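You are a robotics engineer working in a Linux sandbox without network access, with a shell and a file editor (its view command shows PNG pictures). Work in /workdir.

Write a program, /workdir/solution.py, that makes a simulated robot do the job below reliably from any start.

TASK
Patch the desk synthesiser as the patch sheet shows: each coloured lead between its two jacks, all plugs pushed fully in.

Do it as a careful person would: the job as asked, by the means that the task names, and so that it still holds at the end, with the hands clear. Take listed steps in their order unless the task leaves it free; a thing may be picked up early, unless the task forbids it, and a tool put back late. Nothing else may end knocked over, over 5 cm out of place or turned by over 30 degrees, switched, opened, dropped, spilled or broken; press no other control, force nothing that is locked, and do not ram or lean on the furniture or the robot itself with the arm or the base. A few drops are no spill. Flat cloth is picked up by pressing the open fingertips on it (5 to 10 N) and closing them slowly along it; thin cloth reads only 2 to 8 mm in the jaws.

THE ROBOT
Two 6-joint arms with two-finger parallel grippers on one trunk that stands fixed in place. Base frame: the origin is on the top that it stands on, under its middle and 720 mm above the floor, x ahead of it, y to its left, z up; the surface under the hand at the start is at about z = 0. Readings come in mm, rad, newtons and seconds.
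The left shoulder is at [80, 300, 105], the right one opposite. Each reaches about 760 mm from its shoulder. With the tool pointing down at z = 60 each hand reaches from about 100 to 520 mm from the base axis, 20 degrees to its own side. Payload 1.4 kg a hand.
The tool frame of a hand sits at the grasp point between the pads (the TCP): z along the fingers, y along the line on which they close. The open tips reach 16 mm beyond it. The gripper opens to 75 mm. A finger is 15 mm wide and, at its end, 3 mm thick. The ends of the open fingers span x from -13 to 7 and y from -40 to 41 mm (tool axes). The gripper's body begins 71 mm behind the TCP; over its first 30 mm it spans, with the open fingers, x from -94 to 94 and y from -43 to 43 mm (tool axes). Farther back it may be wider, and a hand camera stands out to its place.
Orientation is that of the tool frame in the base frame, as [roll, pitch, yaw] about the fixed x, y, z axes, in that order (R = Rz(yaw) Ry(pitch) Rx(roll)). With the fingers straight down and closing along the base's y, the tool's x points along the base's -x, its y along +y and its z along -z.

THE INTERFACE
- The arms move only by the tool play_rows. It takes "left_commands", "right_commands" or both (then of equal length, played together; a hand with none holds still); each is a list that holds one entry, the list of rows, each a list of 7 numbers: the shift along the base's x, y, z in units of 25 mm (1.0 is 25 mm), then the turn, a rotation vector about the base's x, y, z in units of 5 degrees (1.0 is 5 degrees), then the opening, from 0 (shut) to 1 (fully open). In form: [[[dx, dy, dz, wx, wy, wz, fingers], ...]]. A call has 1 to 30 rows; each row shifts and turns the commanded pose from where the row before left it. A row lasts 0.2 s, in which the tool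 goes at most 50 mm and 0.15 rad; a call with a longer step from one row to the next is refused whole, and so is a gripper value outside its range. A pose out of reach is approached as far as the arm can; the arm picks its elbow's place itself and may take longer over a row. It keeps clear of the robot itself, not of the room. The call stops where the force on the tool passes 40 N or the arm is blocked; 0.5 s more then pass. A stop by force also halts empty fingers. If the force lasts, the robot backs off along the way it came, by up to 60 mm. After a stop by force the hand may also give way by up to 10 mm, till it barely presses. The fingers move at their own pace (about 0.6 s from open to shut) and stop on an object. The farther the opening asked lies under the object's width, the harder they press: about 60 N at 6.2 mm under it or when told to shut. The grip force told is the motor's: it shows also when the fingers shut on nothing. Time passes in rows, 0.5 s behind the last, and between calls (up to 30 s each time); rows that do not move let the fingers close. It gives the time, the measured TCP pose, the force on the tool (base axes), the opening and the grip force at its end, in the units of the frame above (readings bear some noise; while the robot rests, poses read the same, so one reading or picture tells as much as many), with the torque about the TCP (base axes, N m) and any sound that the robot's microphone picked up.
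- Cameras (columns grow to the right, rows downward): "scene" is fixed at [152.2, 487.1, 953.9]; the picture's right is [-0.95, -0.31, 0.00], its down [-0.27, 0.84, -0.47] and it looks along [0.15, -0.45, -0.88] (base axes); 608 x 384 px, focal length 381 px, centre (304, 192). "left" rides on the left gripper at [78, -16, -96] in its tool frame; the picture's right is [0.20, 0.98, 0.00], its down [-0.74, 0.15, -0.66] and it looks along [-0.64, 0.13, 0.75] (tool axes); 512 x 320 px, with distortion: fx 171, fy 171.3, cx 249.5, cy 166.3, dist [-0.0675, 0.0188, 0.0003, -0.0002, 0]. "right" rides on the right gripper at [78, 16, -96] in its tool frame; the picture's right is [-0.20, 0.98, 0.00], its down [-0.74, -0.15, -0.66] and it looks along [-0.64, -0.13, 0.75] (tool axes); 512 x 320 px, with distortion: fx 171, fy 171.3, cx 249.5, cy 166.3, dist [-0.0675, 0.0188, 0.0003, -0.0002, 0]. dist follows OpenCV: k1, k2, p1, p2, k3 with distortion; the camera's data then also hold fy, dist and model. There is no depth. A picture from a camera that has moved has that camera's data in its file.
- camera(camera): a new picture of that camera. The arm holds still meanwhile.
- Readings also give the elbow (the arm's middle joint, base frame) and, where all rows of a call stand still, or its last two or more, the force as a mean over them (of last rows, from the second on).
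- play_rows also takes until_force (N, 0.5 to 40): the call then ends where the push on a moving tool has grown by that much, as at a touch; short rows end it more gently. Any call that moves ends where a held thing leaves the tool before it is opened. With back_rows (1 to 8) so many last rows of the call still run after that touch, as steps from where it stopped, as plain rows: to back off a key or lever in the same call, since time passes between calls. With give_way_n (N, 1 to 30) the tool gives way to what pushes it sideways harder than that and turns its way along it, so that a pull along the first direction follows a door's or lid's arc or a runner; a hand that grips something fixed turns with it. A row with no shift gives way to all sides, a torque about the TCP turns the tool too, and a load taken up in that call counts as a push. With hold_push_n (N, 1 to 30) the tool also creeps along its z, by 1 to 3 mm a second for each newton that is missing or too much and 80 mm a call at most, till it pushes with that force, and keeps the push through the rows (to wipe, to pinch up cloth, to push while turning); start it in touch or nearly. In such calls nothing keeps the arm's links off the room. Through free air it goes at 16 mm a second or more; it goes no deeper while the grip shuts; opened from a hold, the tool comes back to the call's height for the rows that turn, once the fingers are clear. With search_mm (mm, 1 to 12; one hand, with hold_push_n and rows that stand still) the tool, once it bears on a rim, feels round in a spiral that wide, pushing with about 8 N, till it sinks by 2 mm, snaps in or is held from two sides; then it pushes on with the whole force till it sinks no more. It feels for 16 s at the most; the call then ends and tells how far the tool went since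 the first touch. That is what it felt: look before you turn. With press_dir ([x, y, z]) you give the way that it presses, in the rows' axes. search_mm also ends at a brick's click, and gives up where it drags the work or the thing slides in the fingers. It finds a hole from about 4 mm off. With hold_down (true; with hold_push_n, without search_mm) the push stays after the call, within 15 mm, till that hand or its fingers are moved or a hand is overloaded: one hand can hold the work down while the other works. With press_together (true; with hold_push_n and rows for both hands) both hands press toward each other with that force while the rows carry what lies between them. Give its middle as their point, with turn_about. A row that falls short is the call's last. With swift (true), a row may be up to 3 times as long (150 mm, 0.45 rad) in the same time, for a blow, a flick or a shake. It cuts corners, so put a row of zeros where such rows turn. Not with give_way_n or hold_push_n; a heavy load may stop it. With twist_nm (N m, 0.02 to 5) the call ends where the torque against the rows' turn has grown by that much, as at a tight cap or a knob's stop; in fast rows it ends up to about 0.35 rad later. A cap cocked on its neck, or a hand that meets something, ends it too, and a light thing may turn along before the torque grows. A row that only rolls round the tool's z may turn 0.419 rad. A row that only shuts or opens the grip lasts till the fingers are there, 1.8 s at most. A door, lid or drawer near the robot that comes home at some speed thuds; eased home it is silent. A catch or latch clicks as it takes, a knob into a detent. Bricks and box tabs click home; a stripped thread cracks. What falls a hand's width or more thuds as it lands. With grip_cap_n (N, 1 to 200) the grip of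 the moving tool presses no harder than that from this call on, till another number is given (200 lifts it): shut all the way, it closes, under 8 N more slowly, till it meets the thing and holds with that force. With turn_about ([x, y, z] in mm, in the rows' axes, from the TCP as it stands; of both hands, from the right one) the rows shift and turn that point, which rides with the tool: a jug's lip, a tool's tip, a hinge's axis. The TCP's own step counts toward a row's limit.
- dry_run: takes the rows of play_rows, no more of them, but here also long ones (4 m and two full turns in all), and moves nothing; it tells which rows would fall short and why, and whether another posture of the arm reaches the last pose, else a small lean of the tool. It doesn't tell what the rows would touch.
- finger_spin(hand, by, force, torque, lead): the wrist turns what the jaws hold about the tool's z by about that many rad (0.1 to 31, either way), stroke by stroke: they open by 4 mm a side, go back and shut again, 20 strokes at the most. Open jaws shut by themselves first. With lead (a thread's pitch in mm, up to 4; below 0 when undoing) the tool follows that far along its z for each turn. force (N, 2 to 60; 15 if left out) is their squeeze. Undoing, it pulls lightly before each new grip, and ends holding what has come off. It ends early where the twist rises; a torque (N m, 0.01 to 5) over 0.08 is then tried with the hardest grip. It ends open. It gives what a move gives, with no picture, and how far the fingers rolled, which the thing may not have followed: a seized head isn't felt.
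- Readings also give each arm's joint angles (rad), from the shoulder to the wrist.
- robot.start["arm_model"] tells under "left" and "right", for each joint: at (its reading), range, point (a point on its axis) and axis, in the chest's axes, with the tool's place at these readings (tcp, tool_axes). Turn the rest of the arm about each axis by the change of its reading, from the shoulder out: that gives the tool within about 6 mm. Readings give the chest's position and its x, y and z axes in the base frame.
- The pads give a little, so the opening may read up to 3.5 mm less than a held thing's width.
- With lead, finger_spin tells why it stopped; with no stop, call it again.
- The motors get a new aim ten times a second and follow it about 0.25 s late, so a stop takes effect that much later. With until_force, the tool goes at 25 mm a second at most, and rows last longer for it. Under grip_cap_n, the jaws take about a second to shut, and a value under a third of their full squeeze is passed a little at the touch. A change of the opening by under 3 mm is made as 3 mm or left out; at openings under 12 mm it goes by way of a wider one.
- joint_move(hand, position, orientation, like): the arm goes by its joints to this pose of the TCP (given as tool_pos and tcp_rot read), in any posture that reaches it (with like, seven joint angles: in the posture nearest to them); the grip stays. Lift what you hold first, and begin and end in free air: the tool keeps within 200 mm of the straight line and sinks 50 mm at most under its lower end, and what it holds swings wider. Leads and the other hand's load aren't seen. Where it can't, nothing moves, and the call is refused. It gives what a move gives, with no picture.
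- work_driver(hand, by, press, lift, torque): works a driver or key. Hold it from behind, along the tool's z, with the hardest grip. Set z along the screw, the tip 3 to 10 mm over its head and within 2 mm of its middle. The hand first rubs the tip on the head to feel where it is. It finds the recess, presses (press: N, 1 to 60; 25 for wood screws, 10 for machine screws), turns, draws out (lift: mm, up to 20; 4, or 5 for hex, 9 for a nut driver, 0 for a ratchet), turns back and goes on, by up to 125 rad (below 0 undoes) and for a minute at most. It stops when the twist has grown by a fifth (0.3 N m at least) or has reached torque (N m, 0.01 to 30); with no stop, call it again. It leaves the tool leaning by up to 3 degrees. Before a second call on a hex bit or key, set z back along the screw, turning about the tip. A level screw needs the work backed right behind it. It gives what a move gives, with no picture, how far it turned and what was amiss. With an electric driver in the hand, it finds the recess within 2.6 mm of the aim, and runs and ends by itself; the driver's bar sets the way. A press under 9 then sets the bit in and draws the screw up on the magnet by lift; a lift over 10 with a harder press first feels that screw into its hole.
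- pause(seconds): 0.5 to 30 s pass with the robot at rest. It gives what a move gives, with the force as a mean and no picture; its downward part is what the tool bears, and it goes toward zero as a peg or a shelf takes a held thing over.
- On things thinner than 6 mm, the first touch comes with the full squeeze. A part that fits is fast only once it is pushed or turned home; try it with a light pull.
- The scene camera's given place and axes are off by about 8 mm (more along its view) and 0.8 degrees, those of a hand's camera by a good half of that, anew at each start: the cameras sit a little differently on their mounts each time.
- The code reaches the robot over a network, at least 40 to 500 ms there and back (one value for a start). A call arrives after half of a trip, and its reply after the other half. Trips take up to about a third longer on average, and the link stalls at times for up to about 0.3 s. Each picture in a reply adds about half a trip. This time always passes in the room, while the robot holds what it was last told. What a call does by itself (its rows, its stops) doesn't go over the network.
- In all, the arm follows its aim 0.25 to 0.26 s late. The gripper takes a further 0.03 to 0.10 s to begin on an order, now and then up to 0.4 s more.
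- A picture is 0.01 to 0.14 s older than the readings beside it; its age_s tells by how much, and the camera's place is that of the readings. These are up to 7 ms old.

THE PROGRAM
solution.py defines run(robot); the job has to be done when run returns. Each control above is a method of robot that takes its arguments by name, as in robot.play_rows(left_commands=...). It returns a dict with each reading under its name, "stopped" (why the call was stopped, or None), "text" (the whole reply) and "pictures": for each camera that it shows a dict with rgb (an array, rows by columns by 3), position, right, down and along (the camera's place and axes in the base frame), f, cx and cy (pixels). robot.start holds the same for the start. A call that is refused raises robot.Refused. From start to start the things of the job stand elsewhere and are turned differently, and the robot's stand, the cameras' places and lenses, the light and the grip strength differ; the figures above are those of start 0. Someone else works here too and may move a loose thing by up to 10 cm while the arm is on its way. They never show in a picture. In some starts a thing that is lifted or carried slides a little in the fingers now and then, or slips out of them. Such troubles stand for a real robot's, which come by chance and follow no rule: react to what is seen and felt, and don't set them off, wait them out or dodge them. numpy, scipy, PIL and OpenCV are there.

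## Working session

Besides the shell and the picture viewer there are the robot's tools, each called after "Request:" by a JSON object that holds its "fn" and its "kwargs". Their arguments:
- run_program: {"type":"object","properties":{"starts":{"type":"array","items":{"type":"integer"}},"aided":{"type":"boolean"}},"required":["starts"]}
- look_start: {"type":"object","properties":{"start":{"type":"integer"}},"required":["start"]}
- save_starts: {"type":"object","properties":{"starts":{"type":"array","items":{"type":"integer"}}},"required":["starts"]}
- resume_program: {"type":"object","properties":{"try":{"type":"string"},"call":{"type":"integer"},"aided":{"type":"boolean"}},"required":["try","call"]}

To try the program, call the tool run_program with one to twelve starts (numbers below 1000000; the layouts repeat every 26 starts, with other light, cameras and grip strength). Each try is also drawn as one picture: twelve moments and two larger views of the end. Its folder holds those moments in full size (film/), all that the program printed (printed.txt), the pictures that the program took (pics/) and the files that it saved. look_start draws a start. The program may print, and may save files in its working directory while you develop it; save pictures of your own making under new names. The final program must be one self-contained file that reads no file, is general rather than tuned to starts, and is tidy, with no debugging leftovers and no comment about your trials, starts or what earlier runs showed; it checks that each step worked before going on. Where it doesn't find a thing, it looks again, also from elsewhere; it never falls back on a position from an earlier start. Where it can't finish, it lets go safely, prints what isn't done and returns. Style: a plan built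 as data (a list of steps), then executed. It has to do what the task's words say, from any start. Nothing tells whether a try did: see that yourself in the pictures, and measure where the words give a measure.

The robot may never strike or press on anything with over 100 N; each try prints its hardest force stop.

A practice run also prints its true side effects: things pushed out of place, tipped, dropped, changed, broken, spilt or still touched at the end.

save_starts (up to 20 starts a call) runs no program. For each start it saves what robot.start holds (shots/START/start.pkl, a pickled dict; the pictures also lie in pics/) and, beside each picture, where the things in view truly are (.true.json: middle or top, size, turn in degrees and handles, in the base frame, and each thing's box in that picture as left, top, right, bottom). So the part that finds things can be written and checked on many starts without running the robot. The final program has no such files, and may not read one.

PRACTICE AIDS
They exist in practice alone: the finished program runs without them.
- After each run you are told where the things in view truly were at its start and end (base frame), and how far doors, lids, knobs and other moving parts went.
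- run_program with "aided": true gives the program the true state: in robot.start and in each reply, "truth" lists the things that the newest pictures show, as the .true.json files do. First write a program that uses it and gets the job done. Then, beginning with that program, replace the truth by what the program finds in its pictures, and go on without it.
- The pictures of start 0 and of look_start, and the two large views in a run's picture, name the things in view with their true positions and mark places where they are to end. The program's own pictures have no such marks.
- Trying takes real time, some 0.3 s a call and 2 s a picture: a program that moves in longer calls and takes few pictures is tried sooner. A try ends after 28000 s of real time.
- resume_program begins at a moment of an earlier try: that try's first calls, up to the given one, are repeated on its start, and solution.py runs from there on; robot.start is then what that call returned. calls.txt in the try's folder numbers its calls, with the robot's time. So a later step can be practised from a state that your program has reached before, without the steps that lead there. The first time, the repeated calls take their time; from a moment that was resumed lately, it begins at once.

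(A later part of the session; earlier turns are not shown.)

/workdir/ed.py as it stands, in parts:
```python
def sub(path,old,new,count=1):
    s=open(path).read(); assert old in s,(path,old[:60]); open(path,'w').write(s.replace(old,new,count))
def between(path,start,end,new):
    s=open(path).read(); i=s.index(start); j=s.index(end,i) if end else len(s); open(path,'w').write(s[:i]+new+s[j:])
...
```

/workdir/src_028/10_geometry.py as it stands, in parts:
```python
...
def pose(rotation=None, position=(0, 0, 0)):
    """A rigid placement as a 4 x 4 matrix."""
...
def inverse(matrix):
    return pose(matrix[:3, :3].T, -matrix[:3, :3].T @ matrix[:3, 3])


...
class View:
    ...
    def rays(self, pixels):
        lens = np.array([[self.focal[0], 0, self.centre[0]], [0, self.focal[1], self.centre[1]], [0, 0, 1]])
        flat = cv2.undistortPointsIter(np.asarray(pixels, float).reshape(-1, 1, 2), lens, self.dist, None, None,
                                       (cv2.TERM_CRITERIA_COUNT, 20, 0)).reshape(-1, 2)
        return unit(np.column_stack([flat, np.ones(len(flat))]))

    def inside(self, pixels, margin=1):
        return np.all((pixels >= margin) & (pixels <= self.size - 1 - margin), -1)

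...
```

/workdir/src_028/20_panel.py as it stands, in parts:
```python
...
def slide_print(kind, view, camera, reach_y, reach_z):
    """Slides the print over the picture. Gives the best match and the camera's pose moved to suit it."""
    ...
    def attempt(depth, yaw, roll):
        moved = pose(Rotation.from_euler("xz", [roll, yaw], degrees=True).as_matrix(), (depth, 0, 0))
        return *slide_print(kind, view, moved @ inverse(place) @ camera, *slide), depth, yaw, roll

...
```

```bash
cd /workdir; sed -n 1,330p solution.py
```

```text
"""Patches the desk synthesiser as its patch sheet shows."""

import math
from collections import Counter, namedtuple
from functools import lru_cache
from itertools import product

import cv2
import numpy as np
from PIL import Image, ImageDraw, ImageFont
from scipy import ndimage
from scipy.optimize import least_squares, minimize
from scipy.spatial.transform import Rotation


# ---------------------------------------------------------------- geometry

def pose(rotation=None, position=(0, 0, 0)):
    """A rigid placement as a 4 x 4 matrix."""
    matrix = np.eye(4)
    if rotation is not None:
        matrix[:3, :3] = rotation
    matrix[:3, 3] = position
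    return matrix


def nudge(twist):
    """The placement of a shift (mm) and a rotation vector (rad)."""
    return pose(cv2.Rodrigues(np.array(twist[3:], float))[0], twist[:3])


def twist_of(matrix):
    return np.r_[matrix[:3, 3], Rotation.from_matrix(matrix[:3, :3]).as_rotvec()]


def turn_between(first, second):
    """The rotation vector, in the outer frame, that turns one placement into the other."""
    return cv2.Rodrigues(second[:3, :3] @ first[:3, :3].T)[0].ravel()


def inverse(matrix):
    return pose(matrix[:3, :3].T, -matrix[:3, :3].T @ matrix[:3, 3])


def carry(matrix, points):
    return np.asarray(points, float) @ matrix[:3, :3].T + matrix[:3, 3]


def unit(vector):
    return np.asarray(vector, float) / np.linalg.norm(vector, axis=-1, keepdims=True)


def apart(first, second):
    return float(np.linalg.norm(first[:3, 3] - second[:3, 3]))


def about_z(degrees):
    return Rotation.from_euler("z", degrees, degrees=True).as_matrix()


def wrap(degrees):
    return (degrees + 180) % 360 - 180


def heading_of(direction):
    return math.degrees(math.atan2(direction[1], direction[0]))


def hand_axes(heading, lean, roll=0):
    """Tool axes: fingers down, their tips leaning toward the heading, rolled about it (degrees)."""
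    turn = Rotation.from_euler("ZXY", [heading, roll, -lean], degrees=True)
    return turn.as_matrix() @ np.diag([-1.0, 1.0, -1.0])


def hand_pose(x, y, z, heading, lean, roll=0):
    return pose(hand_axes(heading, lean, roll), (x, y, z))


def moved(matrix, shift):
    return pose(None, shift) @ matrix


def at_height(matrix, z):
    return moved(matrix, (0, 0, z - matrix[2, 3]))


def on_desk(matrix):
    return pose(about_z(heading_of(matrix[:3, 0])), (*matrix[:2, 3], 0))


class View:
    """A picture with its lens. Points are given in the camera's own frame."""

    def __init__(self, picture):
        self.rgb = np.ascontiguousarray(picture["rgb"], np.uint8)
        self.size = np.array(self.rgb.shape[1::-1])
        self.focal = np.array([picture["f"], picture.get("fy", picture["f"])], float)
        self.centre = np.array([picture["cx"], picture["cy"]], float)
        self.dist = np.array(picture.get("dist", np.zeros(5)), float)
        axes = np.column_stack([picture["right"], picture["down"], picture["along"]])
        self.told = pose(Rotation.from_matrix(axes).as_matrix(), picture["position"])
        self.log_grey = np.log(cv2.cvtColor(self.rgb, cv2.COLOR_RGB2GRAY).astype(np.float32) + 8)

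    def project(self, points):
        depth = np.maximum(points[..., 2], 1.0)
        x, y = np.clip(points[..., 0] / depth, -4, 4), np.clip(points[..., 1] / depth, -4, 4)
        k1, k2, p1, p2, k3 = self.dist
        r = x * x + y * y
        gain = 1 + r * (k1 + r * (k2 + r * k3))
        bent = np.stack([x * gain + 2 * p1 * x * y + p2 * (r + 2 * x * x),
                         y * gain + p1 * (r + 2 * y * y) + 2 * p2 * x * y], -1)
        return bent * self.focal + self.centre

    def rays(self, pixels):
        lens = np.array([[self.focal[0], 0, self.centre[0]], [0, self.focal[1], self.centre[1]], [0, 0, 1]])
        flat = cv2.undistortPointsIter(np.asarray(pixels, float).reshape(-1, 1, 2), lens, self.dist, None, None,
                                       (cv2.TERM_CRITERIA_COUNT, 20, 0)).reshape(-1, 2)
        return unit(np.column_stack([flat, np.ones(len(flat))]))

    def inside(self, pixels, margin=1):
        return np.all((pixels >= margin) & (pixels <= self.size - 1 - margin), -1)

    def sample(self, image, points):
        """The image's values at a grid of points, and which of the points it shows."""
        pixels = self.project(points).astype(np.float32)
        values = cv2.remap(image, pixels, None, cv2.INTER_LINEAR, borderMode=cv2.BORDER_REPLICATE)
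        return values, self.inside(pixels) & (points[..., 2] > 1)


def blur(image, sigma):
    return cv2.GaussianBlur(image, (0, 0), sigma)


def ramp(values, low, high):
    return np.clip((values - low) / (high - low), 0, 1)


# ---------------------------------------------------------------- the front panel and the sheet's diagram of it
# Frame of either print: origin under the middle of the row of jacks, x into it, y to the left, z up along it.

JACK_PITCH, JACK_HEIGHT = 32.0, 30.0
CASE_HALF_WIDTH, CASE_DEPTH, CASE_HEIGHT = 212.0, 135.0, 72.0
MODULES = (("SEQUENCER", ("PITCH", "GATE")), ("OSCILLATOR", ("PITCH", "RAMP", "PULSE")),
           ("FILTER", ("IN", "CUTOFF", "OUT")), ("ENVELOPE", ("GATE", "OUT")), ("AMPLIFIER", ("IN", "LEVEL")))
JACK_NAMES = [f"{module} {label}" for module, labels in MODULES for label in labels]
LABEL_SIZES = {"PITCH": (26, 6.3), "GATE": (26, 7), "RAMP": (26, 6.3), "PULSE": (25.7, 5.7), "IN": (10.5, 7.5),
               "CUTOFF": (26, 4.6), "OUT": (22.5, 7.6), "LEVEL": (26, 6)}
PRINT_HALF_WIDTH = 196

# Heights are counted from the row of jacks, sizes are (width, height), all in mm.
Print = namedtuple("Print", "top ink frame names_at name_sizes ring title")
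PANEL = Print(58, 1, (-24.9, 25.9), -17.7, ((54.2, 6.2), (71.2, 8), (38.5, 8), (53.5, 7), (54, 7)), (8.8, 4, 130), None)
SHEET = Print(106, -1, (-12, 41.4), 31.4, ((56, 6.3), (86.4, 9.5), (50, 9.5), (56, 7), (56, 7)), (14, 8, 200),
              ("PATCH SHEET:", 91, 60, (200, 20.5)))

Fit = namedtuple("Fit", "camera support information")


def jack_point(index):
    return np.array([0.0, (5.5 - index) * JACK_PITCH, JACK_HEIGHT])


@lru_cache(None)
def draw_print(kind, cell):
    """The lettering, frames and jack rings, drawn with square cells of the given size (mm)."""
    scale = 8
    canvas = Image.new("L", (2 * PRINT_HALF_WIDTH * scale, kind.top * scale))
    pen = ImageDraw.Draw(canvas)
    font = ImageFont.load_default(96)

    def box(y, z, size):
        column, row = (PRINT_HALF_WIDTH - y) * scale, (kind.top - JACK_HEIGHT - z) * scale
        return [round(column - size[0] * scale / 2), round(row - size[1] * scale / 2),
                round(column + size[0] * scale / 2) - 1, round(row + size[1] * scale / 2) - 1]

    def write(words, y, z, size):
        letters = Image.new("L", (900, 140))
        ImageDraw.Draw(letters).text((10, 10), words, 255, font, stroke_width=3)
        left, top, right, bottom = box(y, z, size)
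        canvas.paste(letters.crop(letters.getbbox()).resize((right - left + 1, bottom - top + 1)), (left, top))

    first = 0
    for (module, labels), name_size in zip(MODULES, kind.name_sizes):
        middle = jack_point(first + (len(labels) - 1) / 2)[1]
        frame_size = len(labels) * JACK_PITCH - 1.8, kind.frame[1] - kind.frame[0]
        pen.rounded_rectangle(box(middle, sum(kind.frame) / 2, frame_size), 12, None, 255, 6)
        write(module, middle, kind.names_at, name_size)
        for index, label in enumerate(labels, first):
            y = jack_point(index)[1]
            write(label, y, 17.3, LABEL_SIZES[label])
            pen.ellipse(box(y, 0, [kind.ring[0]] * 2), kind.ring[2])
            pen.ellipse(box(y, 0, [kind.ring[1]] * 2), 0)
        first += len(labels)
    if kind.title:
        write(*kind.title)
    size = (round(2 * PRINT_HALF_WIDTH / cell), round(kind.top / cell))
    return cv2.resize(np.asarray(canvas, np.float32) * kind.ink / 255, size, interpolation=cv2.INTER_AREA)


def print_grid(kind, cell, more_y=0, more_z=0):
    """The points that belong to the cells of draw_print, with a margin (mm)."""
    y = np.arange(PRINT_HALF_WIDTH + more_y - cell / 2, -PRINT_HALF_WIDTH - more_y, -cell)
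    z = np.arange(kind.top + more_z - cell / 2, -more_z, -cell)
    return np.stack(np.broadcast_arrays(0.0, y[None, :], z[:, None]), -1)


def detail(image, sigma):
    return blur(image, sigma) - blur(image, 2 * sigma + 2)


def slide_print(kind, view, camera, reach_y, reach_z):
    """Slides the print over the picture. Gives the best match and the camera's pose moved to suit it."""
    cell = 2
    seen, shown = view.sample(view.log_grey, carry(inverse(camera), print_grid(kind, cell, reach_y, reach_z)))
    seen = detail(seen, 0.8) * shown
    seen /= np.sqrt(blur(seen * seen, 4)) + 0.04
    scores = cv2.matchTemplate(seen, detail(draw_print(kind, cell), 0.8), cv2.TM_CCOEFF_NORMED)
    _, best, _, (column, row) = cv2.minMaxLoc(scores)
    return best, pose(None, (0, column * cell - reach_y, row * cell - reach_z)) @ camera


def fit_print(kind, view, camera):
    """Refines the camera's pose in the print's frame by laying the print over the picture.

    Parts that a hand or a lead hides match badly and get no weight. support is the share that matched.
    """
    start = camera
    prior = np.diag(np.repeat([15, 0.06], 3) ** -2.0)
    for sigma in (3.0, 2.0, 1.3, 0.9):
        cell = 2 if sigma > 2.5 else 1
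        grid = print_grid(kind, cell)
        model = detail(draw_print(kind, cell), sigma / cell)
        slope_z, slope_y = (-slope / cell for slope in np.gradient(model))
        window = (3 + 1.5 * sigma) / cell
        model_power = blur(model * model, window) + 1e-4
        for _ in range(6):
            local = carry(inverse(camera), grid)
            seen, shown = view.sample(view.log_grey, local)
            seen = detail(seen, sigma / cell)
            shared, power = blur(seen * model, window), blur(seen * seen, window) + 1e-4
            match = shared / np.sqrt(model_power * power)
            gain = shared / model_power
            trust = ramp(match, 0.35, 0.7) ** 2 * (blur(shown.astype(np.float32), 2) > 0.98)
            sight = grid - camera[:3, 3]
            pixel_area = np.linalg.norm(sight, axis=-1) * local[..., 2] ** 2 / abs(camera[0, 3]) / view.focal[0] ** 2
            weight = trust / (power * (1.05 - match ** 2)) * cell ** 2 / (30 * (sigma ** 2 + pixel_area))
            along = np.stack([-(slope_y * sight[..., 1] + slope_z * sight[..., 2]) / sight[..., 0],
                              slope_y, slope_z], -1) * gain[..., None]
            along = along @ camera[:3, :3]
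            jacobian = np.concatenate([along, np.cross(local, along)], -1).reshape(-1, 6)
            weighted = jacobian * weight.reshape(-1, 1)
            information = weighted.T @ jacobian
            pull = weighted.T @ (seen - gain * model).ravel() - prior @ twist_of(inverse(start) @ camera)
            camera = camera @ nudge(np.linalg.solve(information + prior, pull))
    return Fit(camera, float((trust * model_power).sum() / model_power.sum()), information)


def search_print(kind, view, camera, place, reach, turn, tilt, least_support=0.33):
    """Finds a print within reach (mm), turn and tilt (degrees) of the place it is thought at, or gives None."""
    slide = 2 * round(reach / 2) + 10, 2 * round(2 * tilt + reach * abs(place[0, 2]) / 2) + 10

    def attempt(depth, yaw, roll):
        moved = pose(Rotation.from_euler("xz", [roll, yaw], degrees=True).as_matrix(), (depth, 0, 0))
        return *slide_print(kind, view, moved @ inverse(place) @ camera, *slide), depth, yaw, roll

    def spread(half, step):
        return np.arange(-round(half / step), round(half / step) + 1) * step

    ranked = sorted((attempt(depth, yaw, roll) for depth in spread(reach, 12) for yaw in spread(turn, 4)
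                     for roll in spread(tilt, 3)), key=lambda found: -found[0])
    for _, _, depth, yaw, roll in ranked[:4]:
        finer = (attempt(depth + more, yaw + swing, roll + rock)
                 for more in (-5, 0, 5) for swing in (-2, 0, 2) for rock in (-1.5, 0, 1.5))
        fit = fit_print(kind, view, max(finer, key=lambda found: found[0])[1])
        if fit.support > least_support:
            return fit
    return None


# ---------------------------------------------------------------- the fingers in their own camera

FULL_OPENING = 75.0


def fingertip(side, opening):
    """The corner of a finger's end that its camera sees outermost (tool frame)."""
    return np.array([5.5, side * (opening / 2 + 1.4), 15.5])


def find_fingertip(view, mount, side, opening):
    """The pixel of a fingertip that stands dark against something bright, or None."""
    zoom, reach = 4, 22
    tip = fingertip(side, opening)
    guess, beyond = view.project(carry(inverse(mount), [tip, tip + (0, -side * 1.5, 10)]))
    outward = unit(beyond - guess)
    corner = np.round(guess).astype(int) - reach
    patch = view.rgb[corner[1]:corner[1] + 2 * reach, corner[0]:corner[0] + 2 * reach].max(-1).astype(np.float32)
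    dark, bright = np.percentile(patch, (3, 70))
    if bright < 2 * dark + 30:
        return None
    patch = cv2.resize(patch, None, fx=zoom, fy=zoom, interpolation=cv2.INTER_CUBIC)
    labels, _ = ndimage.label(patch < dark + 0.55 * (bright - dark))
    finger = labels == 1 + np.argmax(np.bincount(labels.ravel())[1:])
    pixels = (np.argwhere(finger)[:, ::-1] + 0.5) / zoom - 0.5 + corner
    along = pixels @ outward
    end = pixels[along > along.max() - 2.5].mean(0)
    end += outward * (along.max() - end @ outward)
    return end if np.abs(end - guess).max() < reach - 3 else None


# ---------------------------------------------------------------- plugs in a picture
# Plug frame: origin in the middle of the plug, x toward the pin's tip.

HUES = {"red": (-30, 9), "orange": (9, 29), "yellow": (29, 80), "green": (88, 168), "blue": (180, 262)}
PLUG_RADIUS, PLUG_SHOULDER, PLUG_TIP = 6.0, 11.5, 25.5
CORD_RADIUS, CORD_STEP = 2.0, 10.0
GRIP_OPENING, CORD_OPENING = 28.0, 15.0  # of the fingers, when they come down about a plug or a cord
PLUG_PROFILE = ((-60, 2), (-25.5, 2), (-25, 2.5), (-13.5, 4), (-13, PLUG_RADIUS), (PLUG_SHOULDER, PLUG_RADIUS))
ALONG, ACROSS = np.meshgrid(np.arange(-42.0, 33), np.arange(-11.0, 12))
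BODY = (ALONG[0] > -11) & (ALONG[0] < 9)
DISC = cv2.getStructuringElement(cv2.MORPH_ELLIPSE, (7, 7))

# clutter tells how much lead is in the fingers' way when they come down so far (mm) aside of the plug.
Plug = namedtuple("Plug", "colour place score clutter aside", defaults=(0, 0, 0))


def hue_and_strength(rgb, white):
    """Hue (degrees), chroma and saturation, with the given colour taken as neutral."""
    balanced = (rgb * (white.mean() / white)).astype(np.float32)
    hue = (cv2.cvtColor(balanced, cv2.COLOR_RGB2HSV)[..., 0] + 60) % 360 - 60
```

```bash
cd /workdir; python3 - <<'P'
from ed import *
between('src/10_geometry.py','    def rays(self','    def inside(','')
sub('src/20_panel.py','''        moved = pose(Rotation.from_euler("xz", [roll, yaw], degrees=True).as_matrix(), (depth, 0, 0))
        return *slide_print(kind, view, moved @ inverse(place)''','''        offset = pose(Rotation.from_euler("xz", [roll, yaw], degrees=True).as_matrix(), (depth, 0, 0))
        return *slide_print(kind, view, offset @ inverse(place)''')
sub('src/20_panel.py','def attempt(depth, yaw, roll)','def match_at(depth, yaw, roll)')
sub('src/20_panel.py','''    ranked = sorted((attempt(depth''','''    ranked = sorted((match_at(depth''')
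sub('src/20_panel.py','''(attempt(depth + more''','''(match_at(depth + more''')
P
python3 mkfinal.py; sed -n 322,665p solution.py
```

```text
unused defs set()
unused names set()
unused attrs set()
undefined set()
1904 lines; long: []
    """Hue (degrees), chroma and saturation, with the given colour taken as neutral."""
    balanced = (rgb * (white.mean() / white)).astype(np.float32)
    hue = (cv2.cvtColor(balanced, cv2.COLOR_RGB2HSV)[..., 0] + 60) % 360 - 60
    chroma = np.ptp(balanced, axis=-1)
    return hue, chroma, chroma / (balanced.max(-1) + 8)


def colour_maps(view):
    """For each lead's colour, how surely (0 to 1) each pixel has it. The desk near the camera counts as neutral."""
    rgb = blur(view.rgb.astype(np.float32), 0.6)
    near = rgb[:len(rgb) * 2 // 5].reshape(-1, 3) + 1
    plain = near[(np.ptp(near, axis=1) < 0.4 * near.max(1)) & (near.max(1) < 190)]
    white = np.median(plain[plain.sum(1) >= np.median(plain.sum(1))], 0) if len(plain) > 500 else np.ones(3)
    hue, chroma, strength = hue_and_strength(rgb, white)
    maps = {}
    for colour, (low, high) in HUES.items():
        faint, full = (0.33, 0.62) if high < 90 else (0.14, 0.4)
        inside = ramp(np.minimum(hue - low, high - hue), -2.5, 2.5)
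        share = chroma / (cv2.dilate(chroma * inside, DISC) + 1)
        maps[colour] = inside * np.minimum(ramp(strength, faint, full), ramp(share, 0.2, 0.62))
    return maps


@lru_cache(None)
def plug_outline(slant, pixel):
    """The plug's silhouette on the plane through its axis, and each cell's weight.

    slant is the cotangent of the angle between the axis and the line of sight, pixel a pixel's size (mm).
    """
    stations = np.arange(-60, PLUG_SHOULDER + 0.1, 0.5)
    radii = np.interp(stations, *np.transpose(PLUG_PROFILE))
    stretch = math.hypot(1, slant)
    along = (ALONG[..., None] - stations) / (radii * slant + 0.3)
    across = ACROSS[..., None] / (radii + 0.3)
    reach = np.hypot(along, across) + 1e-6
    slope = np.hypot(along * stretch / (radii * slant + 0.3), across / (radii + 0.3)) / reach + 1e-6
    gap = ((reach - 1) / slope).min(-1)
    weight = (gap < 3 + pixel) * np.clip((ALONG + 36 + 3 * slant) / 14, 0, 1)
    return 1 / (1 + np.exp(np.clip(gap / (0.35 * pixel), -30, 30))), weight


def likeness(model, seen, weight):
    """The weighted correlation of two pictures."""
    weight = (weight / weight.sum()).ravel()
    model, seen = model.ravel() - weight @ model.ravel(), seen.ravel() - weight @ seen.ravel()
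    return weight @ (model * seen) / math.sqrt(weight @ model ** 2 * (weight @ seen ** 2 + 0.01))


def plug_match(view, image, hidden, place, rear_only):
    """How well (up to 1) a colour's map shows a plug's outline at a place in the camera's frame.

    A side on which the lead's other plug touches it is left out, and so is the front of a plug between the fingers.
    The second figure also asks that the body is thicker than a cord and that the lead ends there.
    """
    centre, axis = place[:3, 3], place[:3, 0]
    sight = unit(centre)
    side = np.cross(axis, sight)
    sine = max(np.linalg.norm(side), 0.3)
    pixel = np.linalg.norm(centre) * sight[2] ** 1.3 / view.focal[0] if sight[2] > 0.2 else 3
    model, weight = plug_outline(round(20 * math.sqrt(1 - sine ** 2) / sine) / 20, max(round(4 * pixel), 2) / 4)
    points = centre + ALONG[..., None] * axis + ACROSS[..., None] * unit(side)
    seen, shown = view.sample(image, points)
    seen = seen * shown
    covered = view.sample(hidden, points)[0]
    weight = weight * (1 - 0.7 * covered)
    if rear_only:
        return (likeness(model, seen, weight * (1 - ramp(ALONG, -10, -2))),) * 2
    match = likeness(model, seen, weight)
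    for way in (1, -1):
        out = way * ACROSS[:, 0]
        twin = seen[out > 7][:, BODY].mean() - seen[out > 3][:, ALONG[0] < -28].mean(1).min()
        if twin > 0.5:
            match = max(match, likeness(model, seen, weight * (out < PLUG_RADIUS)[:, None]) - 0.24 + 0.2 * twin)
    body = (seen + covered * model)[2:-2, BODY].sum(0).mean()
    beyond = seen[3:-3, ALONG[0] > PLUG_SHOULDER].sum(0).min()
    return match, match - 0.3 * beyond / max(body, 5) - 0.04 * max(10 - body, 0)


def lying(x, y, heading):
    """The place of a plug that lies on the desk."""
    angle = math.radians(heading)
    return pose([[math.cos(angle), -math.sin(angle), 0], [math.sin(angle), math.cos(angle), 0], [0, 0, 1]],
                (x, y, PLUG_RADIUS))


def patch_of(along, across, up):
    """A level grid of points."""
    return np.stack(np.broadcast_arrays(np.asarray(along, float)[:, None], across, up), -1)


PLUG_ROOM = patch_of(range(-30, 30, 2), range(-22, 23, 2), -4)  # the part of the desk that a plug and the fingers need


def climb(score, start, steps):
    """The values near the start that give the highest score."""
    start, steps = np.array(start, float), np.array(steps, float)
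    best = minimize(lambda scaled: -score(start + scaled * steps), np.zeros(len(start)), method="Nelder-Mead",
                    options={"initial_simplex": np.vstack([np.zeros(len(start)), np.eye(len(start))]) - 0.25,
                             "xatol": 0.08, "fatol": 1e-3, "maxfev": 120})
    return start + best.x * steps


def overlap(plug, other):
    """Whether two findings can't both be plugs."""
    ahead, aside, _ = carry(inverse(other.place), plug.place[:3, 3])
    return abs(ahead) < 20 and abs(aside) < 8


class PlugPicture:
    """A picture, sorted by the leads' colours. Places are given in the base frame."""

    def __init__(self, sighting):
        self.view, self.eye, self.to_camera = sighting.view, sighting.camera[:3, 3], inverse(sighting.camera)
        self.maps = colour_maps(self.view)
        self.coloured = np.minimum(sum(self.maps.values()), 1)
        self.others = {colour: np.maximum(self.coloured - image, 0) for colour, image in self.maps.items()}

    def sample(self, image, points, unseen=0.0):
        values, shown = self.view.sample(image, carry(self.to_camera, points))
        return np.where(shown, values, unseen)

    def leads(self, points):
        """How much each point of a grid is covered by leads. Unseen points count as a little covered."""
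        return self.sample(self.coloured, points, 0.05)

    def match(self, colour, place, rear_only=False):
        return plug_match(self.view, self.maps[colour], self.others[colour], self.to_camera @ place, rear_only)

    def fit(self, colour, placing, start, steps, doubt=np.inf, rear_only=False):
        """The values for which the place placing(values) suits the picture, and their score."""
        def score(values):
            return self.match(colour, placing(values), rear_only)[0] - 0.003 * np.sum(((values - start) / doubt) ** 2)

        values = climb(score, start, steps)
        return values, self.match(colour, placing(values), rear_only)[1]

    def finger_room(self, place, radius, opening, asides):
        """The clutter either side of a lying plug or cord, and the shift aside (mm) at which it is least.

        A plug in the fingers' way counts much more than a cord.
        """
        across = np.arange(-34, 35)
        cover = self.leads(carry(place, patch_of(range(-26, 17), across, radius - PLUG_RADIUS))).astype(np.float32)
        thick = cv2.morphologyEx(cover, cv2.MORPH_OPEN, cv2.getStructuringElement(cv2.MORPH_ELLIPSE, (9, 9)))
        options = []
        for aside in asides:
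            pads = [(side * across, opening / 2 + side * aside) for side in (1, -1)]
            ways = [(out >= min(radius + 5, pad - 1)) & (out <= pad + 5) for out, pad in pads]
            options.append((float(np.mean([cover[9:-9, way].mean() for way in ways]) + 0.012 * abs(aside)
                                  + 2.5 * max(0, *(thick[9:-9, way].mean() - 0.08 for way in ways))), aside))
        return min(options)

    def fit_lying(self, colour, guess):
        """The plug that lies near a guessed place."""
        values, score = self.fit(colour, lambda values: lying(*values),
                                 np.array([*guess[:2, 3], heading_of(guess[:3, 0])]), (3, 3, 8))
        place = lying(*values)
        beside, aside = self.finger_room(place, PLUG_RADIUS, GRIP_OPENING, (0, 3, -3, 6, -6))
        above = self.sample(self.others[colour], carry(place, patch_of(range(-16, 20), range(-5, 6), 5))).mean()
        return Plug(colour, place, score, beside + 2 * float(above), aside)

    def fit_blob(self, colour, middle):
        """The plugs that a blob of colour may be: one pointing any way, or two side by side."""
        def ranked(places):
            scored = [(self.match(colour, place)[0], place) for place in places]
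            return [place for score, place in sorted(scored, key=lambda each: -each[0]) if score > 0.45]

        places = ranked([lying(*middle, heading) @ pose(None, (ahead, aside, 0))
                         for heading, ahead, aside in product(range(-180, 180, 15), (-9, -3, 4), (-7, 0, 7))])
        plugs = []
        while places and len(plugs) < 3:
            plugs.append(self.fit_lying(colour, places[0]))
            places = [place for place in places if place[:3, 0] @ places[0][:3, 0] < 0.7]
        if plugs:
            best = max(plugs, key=lambda plug: plug.score).place
            twins = ranked([best @ pose(about_z(turn), (ahead, aside, 0))
                            for ahead, aside, turn in product((-10, -3, 3, 10), (-13, 13), (-10, 0, 10))])
            plugs += [self.fit_lying(colour, place) for place in twins[:1]]
        return plugs

    def stretch_behind(self, colour, place, aside):
        """The stretch of cord one step behind a place and up to so far (mm) aside, told like a plug lying there."""
        options = list(product(range(-aside, aside + 1), range(-24, 25, 4)))
        places = [place @ pose(about_z(turn), (0, shift, 0)) @ pose(None, (-CORD_STEP, 0, 0)) for shift, turn in options]
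        lines = patch_of(range(-14, 11, 2), (0, 7, -7), CORD_RADIUS + 1 - PLUG_RADIUS).reshape(-1, 3)
        own = self.sample(self.maps[colour], [carry(each, lines) for each in places])
        cover = own.reshape(len(places), -1, 3).mean(1) @ (1, -0.5, -0.5)
        best = np.argmax(cover - np.abs(options) @ (0.01, 0.004))
        beside, aside = self.finger_room(places[best], CORD_RADIUS + 1, CORD_OPENING, (0, 2, -2))
        between = self.sample(self.others[colour], carry(places[best], patch_of(range(-17, 8), range(-8, 9), -3))).mean()
        return Plug(colour, places[best], float(cover[best]), beside + 2.5 * float(between), aside)

    def cord_of(self, plug, count=24):
        """The stretches of a lying plug's cord, from the plug on, as far as the picture shows them."""
        stretches = [self.stretch_behind(plug.colour, plug.place @ pose(None, (-2 * CORD_STEP, 0, 0)), 5)]
        while len(stretches) < count and max(stretch.score for stretch in stretches[-4:]) > 0.3:
            stretches.append(self.stretch_behind(plug.colour, stretches[-1].place, 1))
        return [stretch for stretch in stretches[1:] if stretch.score > 0.5]

    def lacks_cord(self, plug):
        """Whether the picture shows the desk behind a seeming plug, but no thin cord there."""
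        shown = self.sample(self.coloured, carry(plug.place, [[(-55, 0, 0)]]), -1).min() >= 0
        return shown and max((stretch.score for stretch in self.cord_of(plug, 6)), default=0) < 0.65

    def in_the_way(self, start, end):
        """How much of other leads a dragged plug meets: at the worst on its way, and around its end."""
        def others(points):
            return self.leads(points) * (np.abs(carry(inverse(start), points)[..., 1]) > PLUG_RADIUS + 3)

        way = np.linspace(*(carry(place, np.outer(range(-20, 12, 2), (1, 0, 0))) for place in (start, end)), 40)
        return others(way).mean(1).max(), others(carry(end, PLUG_ROOM)).mean()

    def find(self, colours, middle, reach):
        """The plugs of the given colours that lie on the desk within reach (mm) of a place, best first."""
        cell = 2.0
        steps = np.arange(-reach - 20, reach + 20, cell)
        desk = patch_of(middle[0] + steps, middle[1] + steps, PLUG_RADIUS)
        near = np.linalg.norm(desk - self.eye, axis=-1) < min(430, 3.2 * self.eye[2])
        near &= np.linalg.norm(desk[..., :2] - middle[:2], axis=-1) < reach
        plugs = []
        for colour in colours:
            top = self.sample(self.maps[colour], desk)
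            bulk = ndimage.maximum_filter(ndimage.distance_transform_edt(top > 0.4), 31) * cell
            thick = (blur(top, 4.5 / cell) - 1.1 * blur(top, 14 / cell)) * near * (bulk < 19)
            peaks = np.argwhere((thick == ndimage.maximum_filter(thick, 7)) & (thick > 0.2))
            for peak in sorted(peaks, key=lambda peak: -thick[tuple(peak)])[:12]:
                plugs += self.fit_blob(colour, desk[tuple(peak)][:2])
        plugs = [plug._replace(score=plug.score - 0.13 * self.lacks_cord(plug)) for plug in plugs if plug.score > 0.65]
        kept = []
        for plug in sorted(plugs, key=lambda plug: -plug.score):
            if plug.score > 0.65 and not any(overlap(plug, other) for other in kept):
                kept.append(plug)
        return kept


# ---------------------------------------------------------------- the patch sheet

SHEET_LEAN, SHEET_BEHIND, DIAGRAM_UP = 28.0, 190.0, 193.0
UNUSED = "unused"


def usual_sheet(panel):
    """Where to start looking for the diagram: on a sheet that leans behind the case, facing the robot."""
    lean = Rotation.from_euler("y", SHEET_LEAN, degrees=True).as_matrix()
    return pose(lean, carry(panel, (SHEET_BEHIND, 0, 0))) @ pose(None, (0, 0, DIAGRAM_UP))


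def read_diagram(view, camera):
    """For each jack of the diagram the colour of its dot, UNUSED, or None where that isn't clear."""
    rgb = view.rgb.astype(np.float32) + 3
    patch = np.stack(np.broadcast_arrays(0.0, np.arange(-2.0, 3)[:, None], np.arange(-2.0, 3)), -1)
    readings = []
    for index in range(len(JACK_NAMES)):
        samples = [view.sample(rgb, carry(inverse(camera), jack_point(index) + offset + patch * size))
                   for offset, size in (((0, 0, 0), 1), ((0, 10.5, 3), 0.4), ((0, -10.5, 3), 0.4))]
        dot, left, right = (np.median(values, (0, 1)) for values, _ in samples)
        paper = (left + right) / 2
        hue, _, strength = (value.item() for value in hue_and_strength(dot[None, None], paper))
        if not all(shown.all() for _, shown in samples) or abs(math.log(left.sum() / right.sum())) > 1:
            readings.append(None)
        elif strength > 0.33:
            readings.append(next((colour for colour, (low, high) in HUES.items() if low < hue < high), None))
        else:
            readings.append(UNUSED if strength < 0.15 and dot.sum() > 0.75 * min(left.sum(), right.sum()) else None)
    return readings


def agreed_patch(readings):
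    """The two jacks of each colour, once the readings agree on every jack. Else None."""
    jacks = {}
    for index, votes in enumerate(zip(*readings)):
        ranked = Counter(vote for vote in votes if vote).most_common() + [(None, 0)] * 2
        if ranked[0][1] < ranked[1][1] + 2:
            return None
        jacks.setdefault(ranked[0][0], []).append(index)
    jacks.pop(UNUSED, None)
    return jacks if jacks and all(len(pair) == 2 for pair in jacks.values()) else None


# ---------------------------------------------------------------- an arm's joints

JOINT_STIFFNESS = np.array([80e3, 80e3, 80e3, 10e3, 10e3, 10e3])  # N mm per rad


class Chain:
    """The kinematics of one arm."""

    def __init__(self, model, chest):
        self.used = [index for index, (low, high) in enumerate(model["range"]) if high > low]
        self.rest = np.array(model["at"])[self.used]
        self.limits = np.array(model["range"])[self.used].T
        self.points = carry(chest, np.array(model["point"])[self.used])
        self.axes = unit(np.array(model["axis"])[self.used]) @ chest[:3, :3].T
        self.tool = chest @ pose(Rotation.from_matrix(np.array(model["tool_axes"]).T).as_matrix(), model["tcp"])

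    def place(self, joints):
        """The tool's pose, and a point and the direction of each joint's axis."""
        link, points, axes = np.eye(4), [], []
        for point, axis, angle in zip(self.points, self.axes, joints - self.rest):
            points.append(carry(link, point))
            axes.append(link[:3, :3] @ axis)
            turn = cv2.Rodrigues(axis * angle)[0]
            link = link @ pose(turn, point - turn @ point)
        return link @ self.tool, np.array(points), np.array(axes)

    def forward(self, joints):
        return self.place(joints)[0]

    def torques(self, joints, force, at):
        """The joint torques that go with a force through a point (base frame)."""
        _, points, axes = self.place(joints)
        return np.sum(axes * np.cross(at - points, force), 1)

    def weight(self, joints):
        """Roughly the torque (N m) that the links' weight puts on each joint."""
        tool, points, axes = self.place(joints)
        centres = np.array([points[0], (points[1] + points[2]) / 2, (points[2] + points[3]) / 2,
                            points[4], points[5], carry(tool, (0, 0, -90))])
        masses = np.triu(np.tile([0, 1.4, 1.0, 0.45, 0.4, 0.7], (6, 1)))
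        levers = masses @ centres - masses.sum(1)[:, None] * points
        return np.sum(axes * np.cross(levers, (0, 0, -9.81e-3)), 1)

    def solve(self, goal, joints):
        """The joint angles near the given ones that reach the goal, or None."""
        joints = np.array(joints)
        for _ in range(30):
            tool, points, axes = self.place(joints)
            error = np.r_[goal[:3, 3] - tool[:3, 3], 200 * turn_between(tool, goal)]
            if np.abs(error).max() < 0.02:
                return joints
            jacobian = np.vstack([np.cross(axes, tool[:3, 3] - points).T, 200 * axes.T])
            step = np.linalg.solve(jacobian.T @ jacobian + 4 * np.eye(6), jacobian.T @ error)
            joints += step / max(1, np.abs(step).max() / 0.4)
        return None

    def room(self, joints):
        """How far (rad) a posture is from the joints' limits and from a stretched elbow."""
        if joints is None:
            return -1.0
        return min((joints - self.limits[0]).min(), (self.limits[1] - joints).min(), (joints[2] - 0.45) / 2)


# ---------------------------------------------------------------- moving an arm
```

```bash
cd /workdir; cp -r src src_029; cp solution.py tmp/final_029.py; md5sum solution.py
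```

```text
d586b12c4022653d40c80f46e9eae81c  solution.py
```

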